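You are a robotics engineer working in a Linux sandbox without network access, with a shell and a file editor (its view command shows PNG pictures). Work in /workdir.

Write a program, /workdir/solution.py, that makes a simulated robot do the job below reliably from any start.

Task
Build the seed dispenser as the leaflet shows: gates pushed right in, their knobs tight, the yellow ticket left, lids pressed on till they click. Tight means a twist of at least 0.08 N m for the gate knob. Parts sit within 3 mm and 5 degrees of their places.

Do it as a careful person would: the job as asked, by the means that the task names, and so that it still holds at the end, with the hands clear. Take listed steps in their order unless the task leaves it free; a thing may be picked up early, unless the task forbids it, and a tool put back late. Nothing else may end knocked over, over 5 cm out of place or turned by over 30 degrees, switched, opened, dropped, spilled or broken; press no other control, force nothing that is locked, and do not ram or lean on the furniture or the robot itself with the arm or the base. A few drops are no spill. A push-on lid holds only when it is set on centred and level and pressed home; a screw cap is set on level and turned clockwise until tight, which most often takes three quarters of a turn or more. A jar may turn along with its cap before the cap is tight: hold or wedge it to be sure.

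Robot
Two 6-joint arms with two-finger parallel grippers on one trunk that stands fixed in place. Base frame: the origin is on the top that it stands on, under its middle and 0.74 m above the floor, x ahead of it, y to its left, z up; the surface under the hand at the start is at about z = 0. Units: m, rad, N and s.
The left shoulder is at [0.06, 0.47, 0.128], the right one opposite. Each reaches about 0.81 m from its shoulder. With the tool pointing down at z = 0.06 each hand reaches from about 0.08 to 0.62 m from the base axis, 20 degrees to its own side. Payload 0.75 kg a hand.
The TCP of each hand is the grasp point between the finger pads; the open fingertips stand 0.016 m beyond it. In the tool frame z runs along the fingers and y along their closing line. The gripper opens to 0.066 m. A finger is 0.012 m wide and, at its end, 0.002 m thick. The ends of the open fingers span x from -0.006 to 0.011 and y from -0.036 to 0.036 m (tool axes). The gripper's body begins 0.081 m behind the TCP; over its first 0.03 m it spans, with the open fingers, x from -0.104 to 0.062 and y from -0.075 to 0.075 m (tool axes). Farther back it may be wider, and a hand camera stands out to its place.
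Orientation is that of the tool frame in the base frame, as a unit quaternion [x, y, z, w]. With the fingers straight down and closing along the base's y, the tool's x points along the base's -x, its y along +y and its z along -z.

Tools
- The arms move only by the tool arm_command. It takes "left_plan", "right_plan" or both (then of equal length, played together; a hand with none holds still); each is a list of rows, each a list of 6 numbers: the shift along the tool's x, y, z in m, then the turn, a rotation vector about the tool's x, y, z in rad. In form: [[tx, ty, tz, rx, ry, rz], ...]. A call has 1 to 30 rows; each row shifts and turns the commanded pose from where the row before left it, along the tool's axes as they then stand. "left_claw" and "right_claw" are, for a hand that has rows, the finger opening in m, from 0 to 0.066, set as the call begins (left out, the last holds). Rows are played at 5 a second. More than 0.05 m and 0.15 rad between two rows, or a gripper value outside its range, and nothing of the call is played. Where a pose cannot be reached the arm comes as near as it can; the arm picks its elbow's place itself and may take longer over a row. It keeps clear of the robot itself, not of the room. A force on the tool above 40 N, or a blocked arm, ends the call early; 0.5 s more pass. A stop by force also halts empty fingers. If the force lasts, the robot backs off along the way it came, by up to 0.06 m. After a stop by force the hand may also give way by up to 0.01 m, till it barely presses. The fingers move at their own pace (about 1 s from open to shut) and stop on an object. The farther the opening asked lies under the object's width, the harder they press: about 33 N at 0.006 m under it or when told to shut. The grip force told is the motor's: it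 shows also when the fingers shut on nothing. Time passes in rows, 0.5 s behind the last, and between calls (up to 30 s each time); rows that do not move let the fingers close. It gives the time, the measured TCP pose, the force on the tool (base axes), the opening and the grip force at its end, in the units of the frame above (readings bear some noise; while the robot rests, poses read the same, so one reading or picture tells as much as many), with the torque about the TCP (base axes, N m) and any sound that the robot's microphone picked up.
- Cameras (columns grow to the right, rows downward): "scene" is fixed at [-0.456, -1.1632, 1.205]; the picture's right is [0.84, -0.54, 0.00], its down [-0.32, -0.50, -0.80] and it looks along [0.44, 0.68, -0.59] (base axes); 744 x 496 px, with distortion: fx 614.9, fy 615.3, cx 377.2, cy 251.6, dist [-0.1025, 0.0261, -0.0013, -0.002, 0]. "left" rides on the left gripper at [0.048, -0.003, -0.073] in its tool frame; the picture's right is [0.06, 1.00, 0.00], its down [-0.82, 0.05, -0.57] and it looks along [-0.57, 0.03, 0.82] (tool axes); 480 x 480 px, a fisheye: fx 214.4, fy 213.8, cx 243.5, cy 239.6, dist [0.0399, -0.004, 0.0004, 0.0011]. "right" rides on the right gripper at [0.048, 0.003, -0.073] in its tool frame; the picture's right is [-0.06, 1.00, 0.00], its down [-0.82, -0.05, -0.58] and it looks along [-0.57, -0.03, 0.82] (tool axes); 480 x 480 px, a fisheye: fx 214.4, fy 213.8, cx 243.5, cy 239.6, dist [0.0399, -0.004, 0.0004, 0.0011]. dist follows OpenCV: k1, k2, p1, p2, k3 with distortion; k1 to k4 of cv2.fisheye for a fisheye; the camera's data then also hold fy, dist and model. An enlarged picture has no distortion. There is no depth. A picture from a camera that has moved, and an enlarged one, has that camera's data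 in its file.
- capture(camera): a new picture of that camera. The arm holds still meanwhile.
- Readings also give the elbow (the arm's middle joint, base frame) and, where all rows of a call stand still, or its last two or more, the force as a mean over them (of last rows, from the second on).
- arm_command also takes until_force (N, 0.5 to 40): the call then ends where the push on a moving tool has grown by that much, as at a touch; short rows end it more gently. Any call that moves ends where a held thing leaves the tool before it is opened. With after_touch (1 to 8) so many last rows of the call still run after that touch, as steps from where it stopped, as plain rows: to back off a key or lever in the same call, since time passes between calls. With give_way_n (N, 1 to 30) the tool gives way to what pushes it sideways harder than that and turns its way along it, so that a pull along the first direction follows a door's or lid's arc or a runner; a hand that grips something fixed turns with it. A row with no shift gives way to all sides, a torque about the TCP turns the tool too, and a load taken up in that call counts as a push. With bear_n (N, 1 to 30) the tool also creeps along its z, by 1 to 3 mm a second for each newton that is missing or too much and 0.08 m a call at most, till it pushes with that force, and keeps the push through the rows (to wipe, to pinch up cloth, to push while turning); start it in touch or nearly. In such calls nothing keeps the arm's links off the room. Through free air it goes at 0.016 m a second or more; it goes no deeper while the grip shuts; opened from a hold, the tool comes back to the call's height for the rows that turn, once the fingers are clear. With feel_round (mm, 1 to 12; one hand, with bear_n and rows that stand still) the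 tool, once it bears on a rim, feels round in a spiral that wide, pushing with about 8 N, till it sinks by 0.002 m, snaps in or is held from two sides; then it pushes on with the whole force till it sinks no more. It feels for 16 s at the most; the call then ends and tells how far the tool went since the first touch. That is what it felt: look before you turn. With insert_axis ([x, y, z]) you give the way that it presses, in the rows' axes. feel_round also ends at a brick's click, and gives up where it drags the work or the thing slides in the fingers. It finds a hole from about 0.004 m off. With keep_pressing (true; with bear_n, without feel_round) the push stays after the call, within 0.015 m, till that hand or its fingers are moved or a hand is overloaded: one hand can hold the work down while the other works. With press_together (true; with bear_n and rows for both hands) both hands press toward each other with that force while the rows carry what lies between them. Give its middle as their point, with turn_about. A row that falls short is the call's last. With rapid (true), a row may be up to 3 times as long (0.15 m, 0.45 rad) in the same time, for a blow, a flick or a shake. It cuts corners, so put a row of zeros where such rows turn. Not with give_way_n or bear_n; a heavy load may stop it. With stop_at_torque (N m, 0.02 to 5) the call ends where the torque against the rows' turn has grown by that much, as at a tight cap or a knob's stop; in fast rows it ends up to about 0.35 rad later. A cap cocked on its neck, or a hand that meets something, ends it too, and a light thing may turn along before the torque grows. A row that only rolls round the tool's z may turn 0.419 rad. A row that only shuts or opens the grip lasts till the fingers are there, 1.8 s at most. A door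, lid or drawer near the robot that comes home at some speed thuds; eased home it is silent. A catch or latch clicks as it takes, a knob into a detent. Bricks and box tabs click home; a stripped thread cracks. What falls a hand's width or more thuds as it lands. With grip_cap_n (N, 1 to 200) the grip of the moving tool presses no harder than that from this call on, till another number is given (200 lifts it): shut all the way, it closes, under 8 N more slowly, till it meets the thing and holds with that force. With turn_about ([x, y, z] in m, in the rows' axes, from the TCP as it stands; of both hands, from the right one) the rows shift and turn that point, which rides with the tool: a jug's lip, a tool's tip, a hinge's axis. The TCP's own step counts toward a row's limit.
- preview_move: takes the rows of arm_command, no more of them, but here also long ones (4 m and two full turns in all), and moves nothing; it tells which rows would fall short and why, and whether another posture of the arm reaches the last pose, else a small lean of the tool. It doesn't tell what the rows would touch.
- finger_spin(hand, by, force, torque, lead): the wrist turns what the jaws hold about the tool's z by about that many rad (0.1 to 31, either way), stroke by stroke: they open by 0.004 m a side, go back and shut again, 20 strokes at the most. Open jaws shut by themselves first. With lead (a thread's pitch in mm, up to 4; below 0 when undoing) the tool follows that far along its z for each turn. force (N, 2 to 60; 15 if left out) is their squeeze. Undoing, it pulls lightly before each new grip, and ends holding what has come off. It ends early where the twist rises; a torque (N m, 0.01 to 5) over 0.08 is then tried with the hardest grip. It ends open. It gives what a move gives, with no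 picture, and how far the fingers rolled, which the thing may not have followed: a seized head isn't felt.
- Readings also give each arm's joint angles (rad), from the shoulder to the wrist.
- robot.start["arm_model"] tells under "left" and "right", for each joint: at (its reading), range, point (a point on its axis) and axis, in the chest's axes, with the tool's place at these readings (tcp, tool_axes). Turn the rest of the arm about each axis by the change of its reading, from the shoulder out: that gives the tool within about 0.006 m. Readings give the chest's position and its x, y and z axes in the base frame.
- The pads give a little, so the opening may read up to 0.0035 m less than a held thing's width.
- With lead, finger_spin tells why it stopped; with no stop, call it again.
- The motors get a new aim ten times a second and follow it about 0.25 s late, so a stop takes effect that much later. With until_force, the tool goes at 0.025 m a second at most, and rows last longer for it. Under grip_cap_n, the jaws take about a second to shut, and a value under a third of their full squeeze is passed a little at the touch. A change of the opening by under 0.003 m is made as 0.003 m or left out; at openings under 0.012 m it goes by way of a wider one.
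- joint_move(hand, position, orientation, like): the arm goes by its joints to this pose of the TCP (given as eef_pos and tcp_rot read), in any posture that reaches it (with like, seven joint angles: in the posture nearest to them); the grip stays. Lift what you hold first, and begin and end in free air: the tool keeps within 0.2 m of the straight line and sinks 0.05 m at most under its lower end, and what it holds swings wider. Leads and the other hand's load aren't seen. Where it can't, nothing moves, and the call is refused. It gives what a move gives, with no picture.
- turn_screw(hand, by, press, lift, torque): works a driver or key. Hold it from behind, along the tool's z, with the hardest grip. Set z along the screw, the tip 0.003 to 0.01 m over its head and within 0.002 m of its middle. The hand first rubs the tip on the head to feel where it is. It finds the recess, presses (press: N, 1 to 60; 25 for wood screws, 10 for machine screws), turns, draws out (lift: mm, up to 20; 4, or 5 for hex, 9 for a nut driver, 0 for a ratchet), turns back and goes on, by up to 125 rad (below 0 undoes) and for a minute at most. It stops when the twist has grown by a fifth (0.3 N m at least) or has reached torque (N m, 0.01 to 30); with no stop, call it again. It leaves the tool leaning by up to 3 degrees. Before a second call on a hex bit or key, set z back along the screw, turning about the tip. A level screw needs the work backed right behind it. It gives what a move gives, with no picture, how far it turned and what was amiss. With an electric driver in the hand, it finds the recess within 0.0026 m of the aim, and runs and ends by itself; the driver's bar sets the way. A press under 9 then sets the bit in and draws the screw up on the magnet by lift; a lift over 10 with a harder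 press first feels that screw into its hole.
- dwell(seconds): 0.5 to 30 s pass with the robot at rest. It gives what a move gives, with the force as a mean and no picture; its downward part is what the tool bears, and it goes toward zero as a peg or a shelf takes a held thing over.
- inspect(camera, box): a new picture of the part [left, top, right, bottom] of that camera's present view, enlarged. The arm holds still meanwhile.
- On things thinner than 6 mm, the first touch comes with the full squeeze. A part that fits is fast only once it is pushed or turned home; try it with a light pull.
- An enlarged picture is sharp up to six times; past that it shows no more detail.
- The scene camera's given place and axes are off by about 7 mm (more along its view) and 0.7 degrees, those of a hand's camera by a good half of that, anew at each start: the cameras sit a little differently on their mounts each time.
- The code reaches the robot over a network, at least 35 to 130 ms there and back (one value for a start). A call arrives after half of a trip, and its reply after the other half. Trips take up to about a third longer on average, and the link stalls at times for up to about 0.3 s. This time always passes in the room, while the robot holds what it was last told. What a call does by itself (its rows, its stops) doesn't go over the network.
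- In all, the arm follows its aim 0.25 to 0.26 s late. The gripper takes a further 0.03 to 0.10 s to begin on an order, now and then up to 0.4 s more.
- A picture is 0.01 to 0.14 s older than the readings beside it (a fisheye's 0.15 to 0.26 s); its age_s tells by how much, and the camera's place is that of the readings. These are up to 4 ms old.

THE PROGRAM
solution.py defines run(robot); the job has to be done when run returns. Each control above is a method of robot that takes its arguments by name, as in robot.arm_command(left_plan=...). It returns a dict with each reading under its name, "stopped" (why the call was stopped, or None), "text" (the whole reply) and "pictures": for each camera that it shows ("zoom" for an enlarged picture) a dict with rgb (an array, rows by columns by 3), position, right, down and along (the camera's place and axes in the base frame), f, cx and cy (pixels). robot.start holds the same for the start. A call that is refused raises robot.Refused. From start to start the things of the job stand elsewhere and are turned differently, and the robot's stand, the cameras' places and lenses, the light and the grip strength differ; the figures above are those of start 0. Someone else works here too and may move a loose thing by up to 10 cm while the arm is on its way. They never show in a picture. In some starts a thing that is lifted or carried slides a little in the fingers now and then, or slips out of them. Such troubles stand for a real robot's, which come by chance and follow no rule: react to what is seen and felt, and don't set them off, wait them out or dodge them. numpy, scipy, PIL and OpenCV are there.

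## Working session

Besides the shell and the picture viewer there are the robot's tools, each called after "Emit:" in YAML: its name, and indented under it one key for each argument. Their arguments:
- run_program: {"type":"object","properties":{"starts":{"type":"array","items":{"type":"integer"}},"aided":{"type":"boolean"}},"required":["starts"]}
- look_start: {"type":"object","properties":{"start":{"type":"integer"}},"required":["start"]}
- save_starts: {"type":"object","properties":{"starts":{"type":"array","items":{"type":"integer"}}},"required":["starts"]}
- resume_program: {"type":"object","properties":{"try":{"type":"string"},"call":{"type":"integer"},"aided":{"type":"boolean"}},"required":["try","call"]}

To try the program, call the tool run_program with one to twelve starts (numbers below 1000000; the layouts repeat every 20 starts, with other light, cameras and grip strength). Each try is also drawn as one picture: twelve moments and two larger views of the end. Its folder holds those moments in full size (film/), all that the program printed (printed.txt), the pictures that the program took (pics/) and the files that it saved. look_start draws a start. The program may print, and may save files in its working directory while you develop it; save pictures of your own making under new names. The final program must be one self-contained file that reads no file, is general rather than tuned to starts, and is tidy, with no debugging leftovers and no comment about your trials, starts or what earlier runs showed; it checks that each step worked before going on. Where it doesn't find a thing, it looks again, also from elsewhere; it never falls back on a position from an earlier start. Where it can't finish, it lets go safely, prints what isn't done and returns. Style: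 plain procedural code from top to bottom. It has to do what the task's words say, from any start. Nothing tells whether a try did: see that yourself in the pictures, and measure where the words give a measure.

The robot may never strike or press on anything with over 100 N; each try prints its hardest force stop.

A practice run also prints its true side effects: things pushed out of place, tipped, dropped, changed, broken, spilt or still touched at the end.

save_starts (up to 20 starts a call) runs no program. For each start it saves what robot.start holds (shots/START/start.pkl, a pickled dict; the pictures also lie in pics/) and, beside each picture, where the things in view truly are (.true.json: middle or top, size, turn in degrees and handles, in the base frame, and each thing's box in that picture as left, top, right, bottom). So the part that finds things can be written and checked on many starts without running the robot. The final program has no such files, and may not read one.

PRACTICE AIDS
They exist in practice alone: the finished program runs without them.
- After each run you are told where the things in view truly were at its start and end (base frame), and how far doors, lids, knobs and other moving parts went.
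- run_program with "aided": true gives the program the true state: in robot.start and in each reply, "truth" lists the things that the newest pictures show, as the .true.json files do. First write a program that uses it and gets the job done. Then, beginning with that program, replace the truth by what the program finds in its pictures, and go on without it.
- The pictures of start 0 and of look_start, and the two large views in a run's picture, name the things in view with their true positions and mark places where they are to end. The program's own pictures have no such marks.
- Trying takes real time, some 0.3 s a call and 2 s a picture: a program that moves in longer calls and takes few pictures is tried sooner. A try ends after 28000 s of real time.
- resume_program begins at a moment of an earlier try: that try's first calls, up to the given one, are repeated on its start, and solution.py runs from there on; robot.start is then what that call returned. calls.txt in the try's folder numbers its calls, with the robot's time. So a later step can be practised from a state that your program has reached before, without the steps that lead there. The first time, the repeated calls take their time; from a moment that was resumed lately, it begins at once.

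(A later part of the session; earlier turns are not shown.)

```bash
cd /workdir && ls && cat dev/build.sh && wc -l src/*.py && ls runs | tail -30
```

```text
__pycache__
dev
log.txt
pics
runs
shots
solution.py
src
start0
#!/bin/bash
# build.sh [dev files...]
cd /workdir/src; cat [a-y]_*.py $(for f in "$@"; do echo /workdir/dev/$f; done) > /workdir/solution.py
   190 src/a_geom.py
    86 src/b_parts.py
    87 src/c_kin.py
   214 src/d_edge.py
   162 src/e_belief.py
   287 src/f_move.py
   218 src/g_look.py
   224 src/h_find.py
   270 src/i_plan.py
   194 src/j_take.py
   266 src/k_fit.py
    94 src/m_main.py
  2292 total
032_start19
032_start20
032_start21
032_start23
032_start24
032_start31
033_start42
033_start45
033_start46
033_start47
033_start48
033_start49
033_start50
033_start52
033_start54
033_start57
033_start58
033_start59
034_start0
034_start1
034_start10
034_start11
034_start2
034_start3
034_start4
034_start5
034_start6
034_start7
034_start8
034_start9
```

```bash
cd /workdir && cat src/a_geom.py src/b_parts.py src/c_kin.py
```

```text
from functools import cache
from itertools import islice, product
from types import SimpleNamespace

import cv2
import numpy as np
from scipy.spatial import ConvexHull
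from scipy.spatial.transform import Rotation

MM = 0.001
DEG = np.pi / 180


# ---------------------------------------------------------------- poses

def turn(vector):
    return cv2.Rodrigues(np.array(vector, float))[0]


def pose(x=0.0, y=0.0, z=0.0, yaw=0.0, pitch=0.0, roll=0.0):
    """A 4x4 pose from a place in m and angles in degrees."""
    T = np.eye(4)
    T[:3, :3] = turn([0, 0, yaw * DEG]) @ turn([0, pitch * DEG, 0]) @ turn([roll * DEG, 0, 0])
    T[:3, 3] = x, y, z
    return T


def inv(T):
    U = np.eye(4)
    U[:3, :3] = T[:3, :3].T
    U[:3, 3] = -T[:3, :3].T @ T[:3, 3]
    return U


def carry(T, points):
    return np.asarray(points) @ T[:3, :3].T + T[:3, 3]


def twist(d):
    """The pose made of the shift d[:3] and the rotation vector d[3:]."""
    T = np.eye(4)
    T[:3, :3] = turn(d[3:])
    T[:3, 3] = d[:3]
    return T


def untwist(T):
    sine = 0.5 * np.array([T[2, 1] - T[1, 2], T[0, 2] - T[2, 0], T[1, 0] - T[0, 1]])
    angle = np.arctan2(np.linalg.norm(sine), 0.5 * (np.trace(T[:3, :3]) - 1))
    vector = sine / np.sinc(angle / np.pi) if angle < 3 else Rotation.from_matrix(T[:3, :3]).as_rotvec()
    return np.concatenate([T[:3, 3], vector])


def skew(v):
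    return np.array([[0, -v[2], v[1]], [v[2], 0, -v[0]], [-v[1], v[0], 0]])


def adjoint(T):
    """Takes a small motion in the frame T to the same motion in T's parent frame."""
    A = np.zeros((6, 6))
    A[:3, :3] = A[3:, 3:] = T[:3, :3]
    A[:3, 3:] = skew(T[:3, 3]) @ T[:3, :3]
    return A


def spread(shift, angle):
    """A pose covariance from standard deviations in mm and degrees."""
    return np.diag(np.r_[np.ones(3) * shift * MM, np.ones(3) * angle * DEG] ** 2)


def in_own_axes(T, cov, point):
    """A covariance about a point of the pose T and along the base's axes, told about and along T itself."""
    A = adjoint(inv(T) @ pose(*carry(T, point)))
    return A @ cov @ A.T


def stands(T):
    return T[2, 2] > 0.97


def yaw_of(T):
    return np.degrees(np.arctan2(T[1, 0], T[0, 0]))


# ---------------------------------------------------------------- solid models

def box(x0, x1, y0, y1, z0, z1):
    return [(x, y, z) for x in (x0, x1) for y in (y0, y1) for z in (z0, z1)]


def slab(x, y, dx, dy, z0, z1):
    return box(x - dx / 2, x + dx / 2, y - dy / 2, y + dy / 2, z0, z1)


def prism(outline, z0, z1):
    return [(x, y, z) for x, y in outline for z in (z0, z1)]


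def frame(x, y, dx, dy, hx, hy, z0, z1, bevel=0.0):
    """Four walls, dx by dy outside, round a hole of hx by hy whose upper edge may be bevelled."""
    def section(outer, inner):
        top = [(inner / 2, z1 - bevel), (inner / 2 + bevel, z1)] if bevel else [(inner / 2, z1)]
        return [(inner / 2, z0), (outer / 2, z0), (outer / 2, z1)] + top
    return [[(x + s * a, y + b, z) for a, z in section(dx, hx) for b in (-dy / 2, dy / 2)] for s in (-1, 1)] + \
           [[(x + b, y + s * a, z) for a, z in section(dy, hy) for b in (-dx / 2, dx / 2)] for s in (-1, 1)]


def faces_of(corners):
    planes = []
    for plane in ConvexHull(corners).equations:
        if not any(np.allclose(plane, other, atol=1e-6) for other in planes):
            planes.append(plane)
    return np.array(planes)


def stack_planes(solids):
    planes = [faces_of(corners) for corners in solids]
    most = max(len(p) for p in planes)
    return np.array([np.vstack([p] + [p[:1]] * (most - len(p))) for p in planes])


def build_model(solids, clear=(), spacing=2.0):
    """Points along the creases of a union of convex solids, given by their corners in mm."""
    every = [np.array(s, float) * MM for s in list(solids) + list(clear)]
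    planes = stack_planes(every)
    points, tangents = [], []
    for corners in every:
        faces = faces_of(corners)
        on = np.abs(corners @ faces[:, :3].T + faces[:, 3]) < 1e-7
        for i in range(len(corners)):
            for j in range(i):
                if (on[i] & on[j]).sum() < 2:
                    continue
                way = corners[j] - corners[i]
                length = np.linalg.norm(way)
                count = int(round(length / (spacing * MM)))
                for t in (np.arange(count) + 0.5) / max(count, 1):
                    points.append(corners[i] + t * way)
                    tangents.append(way / length)
    points, tangents = np.array(points), np.array(tangents)
    u = np.cross(tangents, np.eye(3)[np.abs(tangents).argmin(1)])
    u /= np.linalg.norm(u, axis=1, keepdims=True)
    v = np.cross(tangents, u)
    filled = np.zeros(len(points), int)
    for a in (np.arange(24) + 0.5) * np.pi / 12:
        probe = points + 0.1 * MM * (np.cos(a) * u + np.sin(a) * v)
        filled += ((planes[:, :, :3] @ probe.T + planes[:, :, 3:]).max(1) < 0).any(0)
    keep = np.flatnonzero((filled != 12) & (filled < 24))
    cells = np.c_[np.round(points[keep] / (0.5 * MM)), np.round(np.abs(tangents[keep]))]
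    keep = keep[np.sort(np.unique(cells, axis=0, return_index=True)[1])]
    corners = np.vstack(every)
    return {"points": points[keep], "tangents": tangents[keep], "opaque": planes[:len(solids)], "planes": planes,
            "low": corners.min(0), "high": corners.max(0)}


def hidden(points, eye, planes):
    """Which points a set of convex solids hides from the eye."""
    if not len(planes) or not len(points):
        return np.zeros(len(points), bool)
    a = (planes[:, :, :3] @ points.T + planes[:, :, 3:] + 0.05 * MM).astype(np.float32)
    b = (planes[:, :, :3] @ eye + planes[:, :, 3]).astype(np.float32)[:, :, None]
    closing = a - b
    t = a / np.where(np.abs(closing) < 1e-9, -1e-9, closing)
    enter = np.where(closing > 1e-9, t, 0).max(1).clip(0)
    leave = np.where(closing > 1e-9, 1, t).min(1).clip(None, 1)
    return (enter < leave).any(0)


def merge(placed):
    """One model made of several (model, pose) pairs."""
    most = max(m["opaque"].shape[1] for m, T in placed)
    opaque = [np.concatenate([m["opaque"]] + [m["opaque"][:, :1]] * (most - m["opaque"].shape[1]), 1) @ inv(T)
              for m, T in placed]
    points = np.vstack([carry(T, m["points"]) for m, T in placed])
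    return {"points": points, "opaque": np.vstack(opaque), "low": points.min(0), "high": points.max(0),
            "tangents": np.vstack([m["tangents"] @ T[:3, :3].T for m, T in placed])}


def corners_of(model):
    return np.array(box(*np.c_[model["low"], model["high"]].ravel()))


def middle_of(model):
    return (model["low"] + model["high"]) / 2


def radius_of(model):
    return np.linalg.norm(model["high"] - model["low"]) / 2


# ---------------------------------------------------------------- the parts (mm; x away from the front, y left, z up)

def ring(x, radius, count):
    return [(x + radius * np.cos(a), radius * np.sin(a)) for a in np.arange(count) * 2 * np.pi / count]


SIDES = (1, -1)
SHAPES = {
    "foot": [slab(0, 0, 139, 199, 0, 12)] + frame(0, 0, 107, 148, 102, 142, 12, 17)
    + [wall for s in SIDES for wall in frame(0, s * 84, 98.8, 20.8, 90.8, 12.8, 12, 36, 1)],
    "panel": [slab(0, 0, 90, 12, 1, 111) + slab(0, 0, 88, 10, 0, 112)],
    "pan": [slab(0, 0, 100, 140, 0, 4)] + frame(0, 0, 100, 140, 95.6, 135.6, 0, 18),
    "grid": frame(0, 0, 93, 133, 85.5, 126, 0, 13) + [slab(0, k * 21.2, 93, 4, 0, 13) for k in range(-2, 3)],
    "bracket": [box(-49, 49, -26.3, 26.3, 15.5, 30), box(41, 45, -59, 59, 30, 48)]
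    + [solid for s in SIDES for solid in (box(s * 18.8, s * 49, -94, 94, 15.5, 30), box(-49, 49, s * 63.7, s * 94, 15.5, 30),
                                          box(-49, 49, s * 74.6, s * 94, 0, 30))],
    "spout": frame(0, 0, 36, 36, 28, 28, 0, 36) + frame(0, 0, 56, 56, 28, 28, 36, 39.6)
    + frame(0, 0, 56, 56, 28, 28, 45.2, 49) + frame(0, 0, 49, 49, 41, 41, 49, 64, 1)
    + [box(-38, -28, -28, 28, 36, 39.6), box(22, 28, -28, 28, 39.6, 45.2)]
    + [prism([(-38, s * 28), (-38, s * 23), (-34, s * 20.5), (28, s * 20.5), (28, s * 28)], 39.6, 45.2) for s in SIDES],
    "gate": [prism([(x, s * y) for x, y in ((-49, 12), (-39, 20), (46, 20), (49, 17)) for s in SIDES], 0, 3.8),
             slab(-36, 0, 15.7, 15.7, 3.8, 17), prism(ring(-36, 3, 6), 17, 27)],
    "knob": [[(x, y, z) for radius, z in ((13, 0), (12.1, 19)) for x, y in ring(0, radius, 12)]],
    "hopper": frame(-42.6, 0, 9.8, 50, 3.8, 43.8, 88.5, 104, 0.8) + [slab(-42.6, 0, 9.8, 50, 88.5, 90.5)]
    + [[(-22 + k * x, s * y, z) for x, z in ((1.9, 40), (4.9, 40), (4.9, 107), (3.9, 107), (1.9, 105)) for y in (22, 26)]
       for k in SIDES for s in SIDES],
    "pane": [slab(0, 0, 3, 51, 0, 62)],
    "ticket": [slab(0, 0, 3, 43, 0, 45)],
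    "lid": [slab(0, 0, 68.5, 50.5, 0, 6.5), slab(0, 0, 75.6, 57.6, 6.5, 8.9), slab(0, 0, 30.3, 6.9, 8.9, 23)],
    "block": [slab(0, 0, 112, 80, 0, 23.6)],
    "rack": [slab(0, 0, 151, 65, 0, 15.7)],
}
SEE_THROUGH = {"hopper": frame(0, 0, 76, 58, 70, 52, 40, 115) + frame(0, 0, 40, 40, 34, 34, 0, 15.7)
               + [slab(0, 0, 40, 40, 15.7, 15.7)[::2] + slab(0, 0, 76, 58, 40, 40)[::2]]}
MODELS = {kind: build_model(solids, SEE_THROUGH.get(kind, ())) for kind, solids in SHAPES.items()}
# Only the knob's rims show as edges, not its flutes.
MODELS["knob"] = build_model(SHAPES["knob"], spacing=1.0)
RIMS = np.abs(MODELS["knob"]["tangents"][:, 2]) < 0.5
MODELS["knob"].update({key: MODELS["knob"][key][RIMS] for key in ("points", "tangents")})

# What stands in the two holders at the start.
CONTENTS = {
    "block": [("panel 1", pose(0, 0.024, 0.006)), ("panel 2", pose(0, -0.024, 0.006))],
    "rack": [(name, pose(x, 0, 0.006)) for name, x in
             (("ticket 1", -0.06), ("ticket 2", -0.02), ("pane 1", 0.02), ("pane 2", 0.06))],
}

# How a part that has toppled may lie (pitch and roll).
TOPPLED = {"hopper": [(0, 90), (0, -90), (90, 0), (-79, 0), (180, 0)], "spout": [(0, 82), (0, -82), (82, 0), (-68, 0), (180, 0)],
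           "knob": [(90, 0)], "panel": [(0, 90), (90, 0)], "pane": [(90, 0)], "ticket": [(90, 0)]}

# The hand in the tool frame. A finger's y counts outward from its tip's face.
FINGER_LINES = [((8.95, 0, 16), (-1.14, 0, 16)), ((-1.14, 0, 16), (-19.08, 5.02, -36)),
                ((9, 1.38, 16), (14.22, 13.14, -10)), ((8.95, 0, 16), (15.97, 3.88, -20)),
                ((2.8, 1.76, -1.69), (6.25, 3.75, -20)), ((2.8, 1.76, -1.69), (-7.07, 4.57, -30))]
FINGER = [[(x, y, 16.3) for x in (-1.5, 9.3) for y in (0, 1.6)] + [(x, y, -45) for x in (-23, 25) for y in (5.5, 27)],
          box(-24, 28, 6, 28, -81, -45)]
PINCH = pose(-0.004, 0, -0.011)
FINGERS = {s: build_model([np.multiply(solid, (1, s, 1)) for solid in FINGER], spacing=3.5) for s in SIDES}
PALM = build_model([box(-23, 23, -75, 75, -118, -81), box(20, 62, -10, 10, -106, -82), box(-108, -20, -24, 24, -152, -105),
                    box(-30, 30, -36, 36, -230, -118)], spacing=9)
ARM_LINK = build_model([box(-34, 34, -34, 34, 20, 330)], spacing=20)
LEAFLET_STAND = build_model([[(x, y, z) for x, z in ((0, 0), (148, 257), (296, 0)) for y in (-210, 210)]], spacing=6)
POLE = build_model([prism(ring(-4, 52, 12), 0, 45), slab(-4, 0, 72, 72, 45, 105), prism(ring(-4, 34, 6), 105, 1000)], spacing=40)
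PATCH = build_model([prism(ring(0, 150, 8), -2, 0)], spacing=30)


def kind_of(name):
    return name.split()[0]


def resting_poses(kind):
    """The poses in which a part may lie on the table with its middle over the origin, the upright one first."""
    poses = [pose(pitch=pitch, roll=roll) @ pose(*-middle_of(MODELS[kind])) for pitch, roll in [(0, 0)] + TOPPLED.get(kind, [])]
    return [pose(0, 0, -carry(T, MODELS[kind]["points"])[:, 2].min()) @ T for T in poses]


def finger_creases(opening):
    """The creases of both fingers that the hand's own camera sees."""
    lines = np.array([np.add(line, (0, opening / MM / 2, 0)) * (1, s, 1) for line in FINGER_LINES for s in SIDES]) * MM
    way = lines[:, 1] - lines[:, 0]
    points = (lines[:, :1] + np.linspace(0.06, 0.97, 20)[:, None] * way[:, None]).reshape(-1, 3)
    return {"points": points, "tangents": np.repeat(way / np.linalg.norm(way, axis=1, keepdims=True), 20, 0),
            "opaque": np.zeros((0, 4, 4)), "low": points.min(0), "high": points.max(0)}


# ---------------------------------------------------------------- the arms' kinematics

HANDS = ("left", "right")
SHOULDER = {"left": np.array([0.06, 0.47, 0.128]), "right": np.array([0.06, -0.47, 0.128])}
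MIRROR = {"left": np.array([-1, 1, 1, -1, 1, -1]), "right": np.ones(6)}
UPPER_ARM, FOREARM, WRIST = np.array([0.05955, 0, 0.3]), 0.3, 0.1997
LINKS = np.array([[0, 0, 0], [0, 0, 0], UPPER_ARM, [0, 0, FOREARM], [0, 0, 0], [0, 0, 0]])
AXES = np.eye(3)[[2, 1, 1, 2, 1, 2]]
LOWEST = np.array([-2.95, -1.75, 0.45, -2.95, -1.75, -2.95])
HIGHEST = np.array([2.95, 1.17, 2.9, 2.95, 2.14, 2.95])


def arm_frames(hand, q):
    """The tool's pose at the joint angles q, and the place and axis of each joint."""
    R, at = np.eye(3), SHOULDER[hand]
    places, axes = [], []
    for link, axis, sign, angle in zip(LINKS, AXES, MIRROR[hand], q):
        at = at + R @ link
        places.append(at)
        axes.append(R @ axis * sign)
        R = R @ turn(axis * sign * angle)
    T = np.eye(4)
    T[:3, :3], T[:3, 3] = R, at + WRIST * R[:, 2]
    return T, np.array(places), np.array(axes)


def tool_at(hand, q):
    return arm_frames(hand, q)[0]


def jacobian(hand, q):
    """How the tool moves (base axes) with each joint."""
    T, places, axes = arm_frames(hand, q)
    return np.vstack([np.cross(axes, T[:3, 3] - places).T, axes.T])


def postures(hand, T):
    """The joint angles that put the tool at each of the poses T with the wrist bent down; nan where there are none."""
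    x, y, z = (T[:, :3, 3] - WRIST * T[:, :3, 2] - SHOULDER[hand]).T
    upper, lean = np.linalg.norm(UPPER_ARM), np.arctan2(UPPER_ARM[0], UPPER_ARM[2])
    cosine = (x * x + y * y + z * z - upper ** 2 - FOREARM ** 2) / (2 * upper * FOREARM)
    bend, waist = np.arccos(cosine.clip(-1, 1)), np.arctan2(y, x)
    shoulder = np.arctan2(np.hypot(x, y), z) - np.arctan2(FOREARM * np.sin(bend), upper + FOREARM * cosine) - lean
    c, s, down, out = np.cos(waist), np.sin(waist), np.cos(shoulder + bend + lean), np.sin(shoulder + bend + lean)
    M = np.array([[c * down, s * down, -out], [-s, c, 0 * c], [c * out, s * out, down]]).transpose(2, 0, 1) @ T[:, :3, :3]
    q = MIRROR[hand] * np.array([waist, shoulder, bend + lean, np.arctan2(M[:, 1, 2], M[:, 0, 2]),
                                 np.arccos(M[:, 2, 2].clip(-1, 1)), np.arctan2(M[:, 2, 1], -M[:, 2, 0])]).T
    q[(np.abs(cosine) > 1) | (q < LOWEST).any(1) | (q > HIGHEST).any(1) | (q[:, 4] < 0.25)] = np.nan
    return q


def joints_for(hand, T):
    q = postures(hand, T[None])[0]
    return None if np.isnan(q[0]) else q


def read_joints(reply, hand):
    """The joint angles of a reply, refined by its finer reading of the tool's place."""
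    q = np.array(reply[hand + "_joint angles"])[[0, 1, 3, 4, 5, 6]]
    J = jacobian(hand, q)[:3]
    miss = reply[hand + "_eef_pos"] - tool_at(hand, q)[:3, 3]
    return q + J.T @ np.linalg.solve(J @ J.T + 0.01 * np.eye(3), miss)


def camera_pose(picture):
    u, _, v = np.linalg.svd(np.c_[picture["right"], picture["down"], picture["along"]])
    C = np.eye(4)
    C[:3, :3], C[:3, 3] = u @ v, picture["position"]
    return C


def pointing(x, y, z, yaw=0.0, tilt=0.0):
    """A tool pose with the fingers down, closing along y and the camera in front, turned by yaw and
    then tilted about the closing line so that the fingers point away from the camera's side."""
    return pose(x, y, z, yaw, 180 - tilt)


def weight_on_joints(hand, q):
    """Roughly the torque that the arm's own weight puts on each joint."""
    T, places, axes = arm_frames(hand, q)
    torque = np.zeros(6)
    for weight, at, joints in ((8, places[1:3].mean(0), 2), (7, places[2:4].mean(0), 3), (9, places[3] + 0.07 * T[:3, 2], 6)):
        arm = at - places[:joints]
        torque[:joints] += weight * (arm[:, 0] * axes[:joints, 1] - arm[:, 1] * axes[:joints, 0])
    return torque
```

```bash
cd /workdir && cat src/d_edge.py src/e_belief.py
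```

```text
# ---------------------------------------------------------------- fitting models to pictures

def project(view, points):
    return points[..., :2] / points[..., 2:] * view["f"] + [view["cx"], view["cy"]]


def prepare(picture):
    """Adds the picture's tones, stretched in the shadows, and the grain of their slopes."""
    view = dict(picture)
    view["tone"] = cv2.GaussianBlur(np.log(picture["rgb"].astype(np.float32) + 40), (0, 0), 0.7)
    slope = np.linalg.norm(view["tone"][:, 2:] - view["tone"][:, :-2], axis=2) / 2
    view["grain"] = max(0.003, float(np.median(slope)))
    return view


def sight(view, model, T, blockers=(), margin=3):
    """The model's visible crease points at the pose T (camera frame), with their picture normals and
    how far they move along these for a small motion of the model."""
    X = carry(T, model["points"])
    X[:, 2] = X[:, 2].clip(0.005)
    uv = project(view, X)
    size = view["rgb"].shape[1::-1]
    index = np.flatnonzero((X[:, 2] > 0.01) & (uv > margin).all(1) & (uv < np.subtract(size, margin + 1)).all(1))
    index = index[~hidden(model["points"][index], inv(T)[:3, 3], model["opaque"])]
    for other, U in blockers:
        back = inv(U)
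        index = index[~hidden(carry(back, X[index]), back[:3, 3], other["opaque"])]
    X, uv = X[index], uv[index]
    way = model["tangents"][index] @ T[:3, :3].T
    flat = way[:, :2] - X[:, :2] / X[:, 2:] * way[:, 2:]
    length = np.linalg.norm(flat, axis=1) + 1e-9
    normal = np.c_[-flat[:, 1], flat[:, 0]] / length[:, None]
    pull = np.c_[normal, -(normal * X[:, :2]).sum(1) / X[:, 2]] * (view["f"] / X[:, 2:]) @ T[:3, :3]
    return {"index": index, "uv": uv, "normal": normal, "weight": length.clip(0, 1),
            "J": np.c_[pull, np.cross(model["points"][index], pull)]}


def edges_along(view, uv, normal, reach):
    """For each point, the strength (0 to 1) and exact offset of the picture's edges along its normal."""
    steps = np.arange(-reach - 2, reach + 3, dtype=np.float32)
    side = np.c_[normal[:, 1], -normal[:, 0]]
    slopes = []
    for aside in (-3, -1.5, 0, 1.5, 3):
        at = (uv + aside * side)[:, None, :] + steps[None, :, None] * normal[:, None, :]
        line = cv2.remap(view["tone"], at.astype(np.float32), None, cv2.INTER_LINEAR, borderMode=cv2.BORDER_REPLICATE)
        slopes.append((line[:, 2:] - line[:, :-2]) / 2)
    slope = np.linalg.norm(sum(slopes), axis=2) / 5
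    uneven = np.linalg.norm(slopes[0] + slopes[1] - slopes[3] - slopes[4], axis=2) / 4
    before, here, after = slope[:, :-2], slope[:, 1:-1], slope[:, 2:]
    clean = (here - uneven[:, 1:-1] - 0.5 * view["grain"]).clip(0)
    strength = np.where((here > before) & (here >= after), clean ** 2 / (clean ** 2 + (3 * view["grain"]) ** 2), 0)
    strength *= 0.6 + 0.4 * here / (here + 0.1)
    if "unexplained" in view:
        at = uv[:, None, :] + steps[None, 2:-2, None] * normal[:, None, :]
        strength *= cv2.remap(view["unexplained"], at.astype(np.float32), None, cv2.INTER_LINEAR)
    offset = steps[2:-2] + (0.5 * (after - before) / np.maximum(2 * here - before - after, 1e-6)).clip(-0.5, 0.5)
    return strength, offset


def gather(views, model, T, blockers):
    """sight() for several views, whose entry 'eye' is the camera's pose in the frame of T."""
    return [sight(v, model, inv(v["eye"]) @ T, [(m, inv(v["eye"]) @ U) for m, U in blockers]) for v in views]


def measure(views, seen, reach):
    found = [edges_along(v, s["uv"], s["normal"], reach) for v, s in zip(views, seen) if len(s["uv"])]
    weight = np.concatenate([s["weight"] for s in seen])
    return np.vstack([f[0] for f in found]) * weight[:, None], np.vstack([f[1] for f in found]), weight


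def attraction(strength, offset, width):
    """For each place along a point's normal: how well the best edge nearby suits, and where it is."""
    span = int(2.5 * width) + 1
    size = strength.shape[1]
    padded = np.pad(strength, ((0, 0), (span, span)))
    where = np.pad(offset, ((0, 0), (span, span)))
    best, power, target = np.zeros_like(strength), np.zeros_like(strength), np.zeros_like(offset)
    for k in range(2 * span + 1):
        value = padded[:, k:k + size] * np.float32(np.exp(-0.5 * ((k - span) / width) ** 2))
        better = value > best
        best = np.where(better, value, best)
        power = np.where(better, padded[:, k:k + size], power)
        target = np.where(better, where[:, k:k + size], target)
    return power, target


def settle(A, strength, offset, z, widths, keep, centre=0):
    """Moves many guesses z (whitened pose changes) to their nearest fits; the best come first."""
    rows = np.arange(len(A))
    reach = strength.shape[1] // 2
    outer = (A[:, :, None] * A[:, None, :]).reshape(len(A), -1)
    share = min(1.0, 60 / len(A))
    for width, count in zip(widths, keep):
        power, target = attraction(strength, offset, width)
        for step in range(5):
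            s = z @ A.T
            cell = np.rint(s + reach).astype(int).clip(0, 2 * reach)
            aim = target[rows, cell]
            w = power[rows, cell] * np.exp(-0.5 * ((aim - s) / width) ** 2) * share
            score = w.sum(1) - 0.25 * ((z + centre) ** 2).sum(1)
            if step in (0, 4):
                order = np.argsort(-score)[:count]
                z, w, aim, score = z[order], w[order], aim[order], score[order]
            if step < 4:
                w = w / width ** 2
                H = (w @ outer).reshape(len(z), A.shape[1], -1) + np.eye(A.shape[1])
                z = np.linalg.solve(H, ((w * aim) @ A - centre)[:, :, None])[:, :, 0]
    return z, score, H[0]


def polish(views, model, T, prior, root, blockers):
    """The nearest fit to T, its covariance, and how much of the model it finds in the pictures."""
    for widths in ((2.0, 1.2), (1.0, 0.7)):
        seen = gather(views, model, T, blockers)
        J = np.vstack([s["J"] for s in seen])
        if len(J) < 12:
            return {"pose": T, "cov": root @ root.T, "match": 0.0, "score": 0.0, "count": len(J)}
        strength, offset, weight = measure(views, seen, 6)
        centre = np.linalg.solve(root, untwist(inv(prior) @ T))
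        z, score, H = settle(J @ root, strength, offset, np.zeros((1, 6)), widths, (1, 1), centre)
        T = T @ twist(root @ z[0])
    near = (strength * np.exp(-0.5 * (offset - (J @ root @ z[0])[:, None]) ** 2)).max(1)
    match = near.sum() / weight.sum()
    return {"pose": T, "cov": root @ np.linalg.inv(H) @ root.T, "match": match, "count": len(J),
            "score": 60 * match - 0.25 * ((centre + z[0]) ** 2).sum()}


def fit(views, model, prior, cov, blockers=()):
    """The model's pose that suits the pictures best, near a prior pose with the covariance cov (model axes)."""
    root = np.linalg.cholesky(cov + 1e-12 * np.eye(6))
    seen = gather(views, model, prior, blockers)
    total = sum(len(s["uv"]) for s in seen)
    if total < 12:
        return {"pose": prior, "cov": cov, "match": 0.0, "score": 0.0, "count": total}
    dice = np.random.default_rng(0)
    for s in seen:
        chosen = dice.random(len(s["uv"])) < 400 / total
        s.update({key: value[chosen] for key, value in s.items()})
    A = np.vstack([s["J"] for s in seen]) @ root
    blur = np.percentile(np.linalg.norm(A, axis=1), 80)
    strength, offset, _ = measure(views, seen, int(np.clip(3 * blur, 6, 90)))
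    width = float(np.clip(blur / 5, 1.5, 5))
    z = dice.normal(size=(5000 if blur > 4 else 300, 6)) * 1.2
    z[0] = 0
    z = settle(A.astype(np.float32), strength, offset, z.astype(np.float32), (width, 0.6 * width + 0.4, 1.2), (300, 100, 60))[0]
    starts = []
    for guess in z:
        if len(starts) < 3 and all(np.sqrt(np.mean((A @ (guess - other)) ** 2)) > 1.5 for other in starts):
            starts.append(guess)
    fits = [polish(views, model, prior @ twist(root @ guess), prior, root, blockers) for guess in starts]
    return max(fits, key=lambda f: f["score"])


def edge_maps(view, cell):
    """For eight directions, how near each place of the picture lies to an edge that runs that way.
    The maps are coarser than the picture by the factor cell."""
    shrink = max(1.0, cell / 2.5)
    tone = view["tone"]
    if shrink > 1:
        tone = cv2.resize(tone, None, fx=1 / shrink, fy=1 / shrink, interpolation=cv2.INTER_AREA)
    gx, gy = cv2.Sobel(tone, cv2.CV_32F, 1, 0, scale=0.125), cv2.Sobel(tone, cv2.CV_32F, 0, 1, scale=0.125)
    xx, yy, xy = [cv2.GaussianBlur(p.sum(2), (0, 0), 0.8) for p in (gx * gx, gy * gy, gx * gy)]
    power = np.hypot(xx - yy, 2 * xy)
    angle = 0.5 * np.arctan2(2 * xy, xx - yy)
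    strength = power / (power + max(0.025, 4 * view["grain"]) ** 2)
    if "unexplained" in view:
        strength *= cv2.resize(view["unexplained"], strength.shape[::-1], interpolation=cv2.INTER_AREA)
    radius = cell / shrink
    disc = cv2.getStructuringElement(cv2.MORPH_ELLIPSE, (2 * int(0.5 * radius + 0.5) + 1,) * 2)
    maps = []
    for k in range(8):
        near = cv2.dilate(strength * np.cos(angle - k * np.pi / 8) ** 16, disc)
        near = cv2.GaussianBlur(near, (0, 0), 0.6 * radius) - 0.6 * cv2.GaussianBlur(near, (0, 0), 4 * radius)
        maps.append(np.pad(near[1:-1, 1:-1], 1))
    return np.array(maps), shrink


def sweep(view, model, around, reach, turn, step):
    """Yields likely poses of a model, the best first, that is shifted by up to reach (along x and y) and
    turned by up to turn degrees from the pose around, staying on its level."""
    back = inv(view["eye"])
    middle = carry(around, middle_of(model))
    depth = max(0.05, carry(back, middle * [1, 1, 0.5])[2])
    maps, shrink = edge_maps(view, step * view["f"] / depth)
    rows, columns = maps.shape[1:]
    grid = np.stack(np.meshgrid(*[np.arange(-r, r + step / 2, step) for r in np.ones(2) * reach]), -1)
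    shifts = (grid.reshape(-1, 2) @ back[:3, :2].T).astype(np.float32)
    radius = np.percentile(np.linalg.norm((carry(around, model["points"]) - middle)[:, :2], axis=1), 80)
    count = int(np.ceil(turn * DEG * radius / (1.3 * step)))
    found = []
    wide = dict(view, f=1.0, cx=50.0, cy=50.0, rgb=np.empty((100, 100, 0)))
    for yaw in np.linspace(-turn, turn, 2 * count + 1):
        T = pose(*middle, yaw) @ pose(*-middle) @ around
        seen = sight(wide, model, back @ T)
        usable = np.flatnonzero(seen["weight"] > 0.4)
        if len(usable) < 8:
            continue
        chosen = usable[np.linspace(0, len(usable) - 1, min(len(usable), 130)).astype(int)]
        layer = np.rint(np.arctan2(seen["normal"][chosen, 1], seen["normal"][chosen, 0]) * 8 / np.pi).astype(int) % 8
        X = carry(back @ T, model["points"][seen["index"][chosen]]).astype(np.float32)
        scale = np.float32(view["f"] / shrink) / (X[:, 2:] + shifts[:, 2]).clip(0.01)
        u = ((X[:, :1] + shifts[:, 0]) * scale + np.float32((view["cx"] + 0.5) / shrink)).clip(0, columns - 1)
        v = ((X[:, 1:2] + shifts[:, 1]) * scale + np.float32((view["cy"] + 0.5) / shrink)).clip(0, rows - 1)
        cells = (layer[:, None].astype(np.int32) * rows + v.astype(np.int32)) * columns + u.astype(np.int32)
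        score = maps.ravel()[cells].mean(0).reshape(grid.shape[:2])
        for i, j in np.argwhere((score == cv2.dilate(score, np.ones((5, 5)))) & (score > 0.4 * score.max())):
            found.append((score[i, j], pose(*grid[i, j]) @ T))
    best = []
    for score, T in sorted(found, key=lambda f: -f[0])[:600]:
        if all(np.linalg.norm(untwist(inv(T) @ other) * [1, 1, 1, radius, radius, radius]) > 3 * step for other in best):
            best.append(T)
            yield T


# ---------------------------------------------------------------- what is known about where things are
#
# One Kalman filter holds the arms' errors, the cameras' places and every part's pose in the frame of what
# carries it (the table, a hand or another part). Each entry has six uncertain numbers.

state = SimpleNamespace()
DRIFT = spread(0.8, 0.25)


class Trouble(Exception):
    """A step did not go as it should. After the message come the names of things that have gone astray."""


def believe(name, parent, value, cov):
    """Starts a new estimate, independent of all others."""
    if name not in state.slot:
        state.slot[name] = slice(len(state.cov), len(state.cov) + 6)
        state.cov = np.pad(state.cov, (0, 6))
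    slot = state.slot[name]
    state.cov[slot, :] = state.cov[:, slot] = 0
    state.cov[slot, slot] = cov
    state.value[name], state.parent[name] = value, parent


def loosen(name, cov):
    state.cov[state.slot[name], state.slot[name]] += cov


def start_beliefs(robot):
    state.robot, state.reply = robot, robot.start
    state.slot, state.value, state.parent, state.cov = {}, {}, {}, np.zeros((0, 0))
    state.q, state.aim, state.looked_from, state.way, state.droop, state.grip = {}, {}, {}, {}, {}, {}
    state.unsure, state.astray, state.doubts, state.clicked = set(HANDS), set(), [], False
    state.parked = {hand: False for hand in HANDS}
    state.things, state.mounted, state.furniture = [], {("foot", 0): "foot"}, [(POLE, np.eye(4))]
    state.lens = {hand: {key: robot.start["pictures"][hand][key] for key in ("f", "fy", "cx", "cy", "dist")} for hand in HANDS}
    for hand in HANDS:
        state.q[hand] = state.aim[hand] = state.looked_from[hand] = read_joints(robot.start, hand)
        state.way[hand] = state.droop[hand] = np.zeros(6)
        mount = inv(tool_at(hand, state.q[hand])) @ camera_pose(robot.start["pictures"][hand])
        believe(hand + " offsets", None, np.zeros(6), np.eye(6) * (1.5 * DEG) ** 2)
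        believe(hand + " sag", None, np.zeros(6), np.diag(np.array([0.01, 0.25, 0.35, 1, 1, 0.01]) * DEG) ** 2)
        believe(hand + " base", None, pose(*SHOULDER[hand]), spread(2, 0.3))
        believe(hand + " drift", None, np.eye(4), DRIFT)
        believe(hand + " camera", hand, mount, spread(3.5, 0.6))
        believe(hand + " fingers", hand, np.eye(4), spread((2, 0.3, 1), (0.3, 1, 0.3)))
    refresh()


def true_tool(hand, q):
    """Where the tool truly is when the joints read q."""
    T = tool_at(hand, q + state.value[hand + " offsets"] + state.value[hand + " sag"] * weight_on_joints(hand, q))
    T[:3, 3] -= SHOULDER[hand]
    return state.value[hand + " base"] @ T @ state.value[hand + " drift"]


def where(name):
    """A thing's believed pose in the base frame."""
    if name is None:
        return np.eye(4)
    if name in HANDS:
        return state.tool[name]
    return where(state.parent[name]) @ state.value[name]


def refresh():
    state.tool = {hand: true_tool(hand, state.q[hand]) for hand in HANDS}


def dependence(name):
    """How a thing's pose (as a motion in the base frame) depends on the filter's numbers."""
    if name is None:
        return np.zeros((6, len(state.cov)))
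    if name not in HANDS:
        J = dependence(state.parent[name])
        J[:, state.slot[name]] = adjoint(where(name))
        return J
    J = dependence(None)
    _, places, axes = arm_frames(name, state.q[name])
    J[:, state.slot[name + " offsets"]] = np.vstack([np.cross(places, axes).T, axes.T])
    J[:, state.slot[name + " sag"]] = J[:, state.slot[name + " offsets"]] * weight_on_joints(name, state.q[name])
    J[:, state.slot[name + " base"]] = adjoint(state.value[name + " base"])
    J[:, state.slot[name + " drift"]] = adjoint(where(name))
    return J


def relative(name, other):
    """How a thing's pose against another's depends on the filter's numbers, and its covariance (own axes)."""
    H = adjoint(inv(where(name))) @ (dependence(name) - dependence(other))
    return H, H @ state.cov @ H.T


def let_drift():
    """What is left of an arm's error after calibration changes as the arm moves."""
    for hand in HANDS:
        moved = np.linalg.norm((state.q[hand] - state.looked_from[hand]) * [1, 1, 1, 0.6, 0.6, 0.4])
        if moved < 1e-3:
            continue
        kept = 0.99 * np.exp(-0.5 * (moved / 0.35) ** 2)
        name = hand + " drift"
        state.value[name] = twist(kept * untwist(state.value[name]))
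        state.cov[state.slot[name], :] *= kept
        state.cov[:, state.slot[name]] *= kept
        loosen(name, (1 - kept ** 2) * DRIFT)
        state.looked_from[hand] = state.q[hand]
    refresh()


def absorb(H, information, pull):
    """Takes in a measurement of H times the filter's numbers, given as its information matrix and vector."""
    PH = state.cov @ H.T
    gain = PH @ np.linalg.inv(np.eye(6) + information @ H @ PH)
    change = gain @ pull
    state.cov -= gain @ information @ PH.T
    state.cov = (state.cov + state.cov.T) / 2
    for name, slot in state.slot.items():
        value = state.value[name]
        state.value[name] = value + change[slot] if value.ndim == 1 else value @ twist(change[slot])
    refresh()


def carried_by(name, carrier):
    while name is not None and name != carrier:
        name = state.parent.get(name)
    return name == carrier


def held_in(hand):
    return [name for name in state.things if state.parent[name] == hand]


def opening_of(hand):
    return state.reply[hand + "_opening"]


def hand_bodies(T, opening):
    return [(FINGERS[s], T @ pose(0, s * opening / 2)) for s in SIDES] + [(PALM, T)]


def link_bodies(hand, q):
    _, places, axes = arm_frames(hand, q)
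    bodies = []
    for start, end in ((places[1], places[2]), (places[2], places[3])):
        along = (end - start) / np.linalg.norm(end - start)
        T = pose(*start)
        T[:3, :3] = np.c_[np.cross(axes[1], along), axes[1], along]
        bodies.append((ARM_LINK, T))
    return bodies


def arm_bodies(hand):
    return hand_bodies(where(hand), opening_of(hand)) + link_bodies(hand, state.q[hand])


def thing_bodies(but=()):
    return [(MODELS[kind_of(name)], where(name)) for name in state.things if name not in but]


def other_hand(hand):
    return HANDS[1 - HANDS.index(hand)]
```

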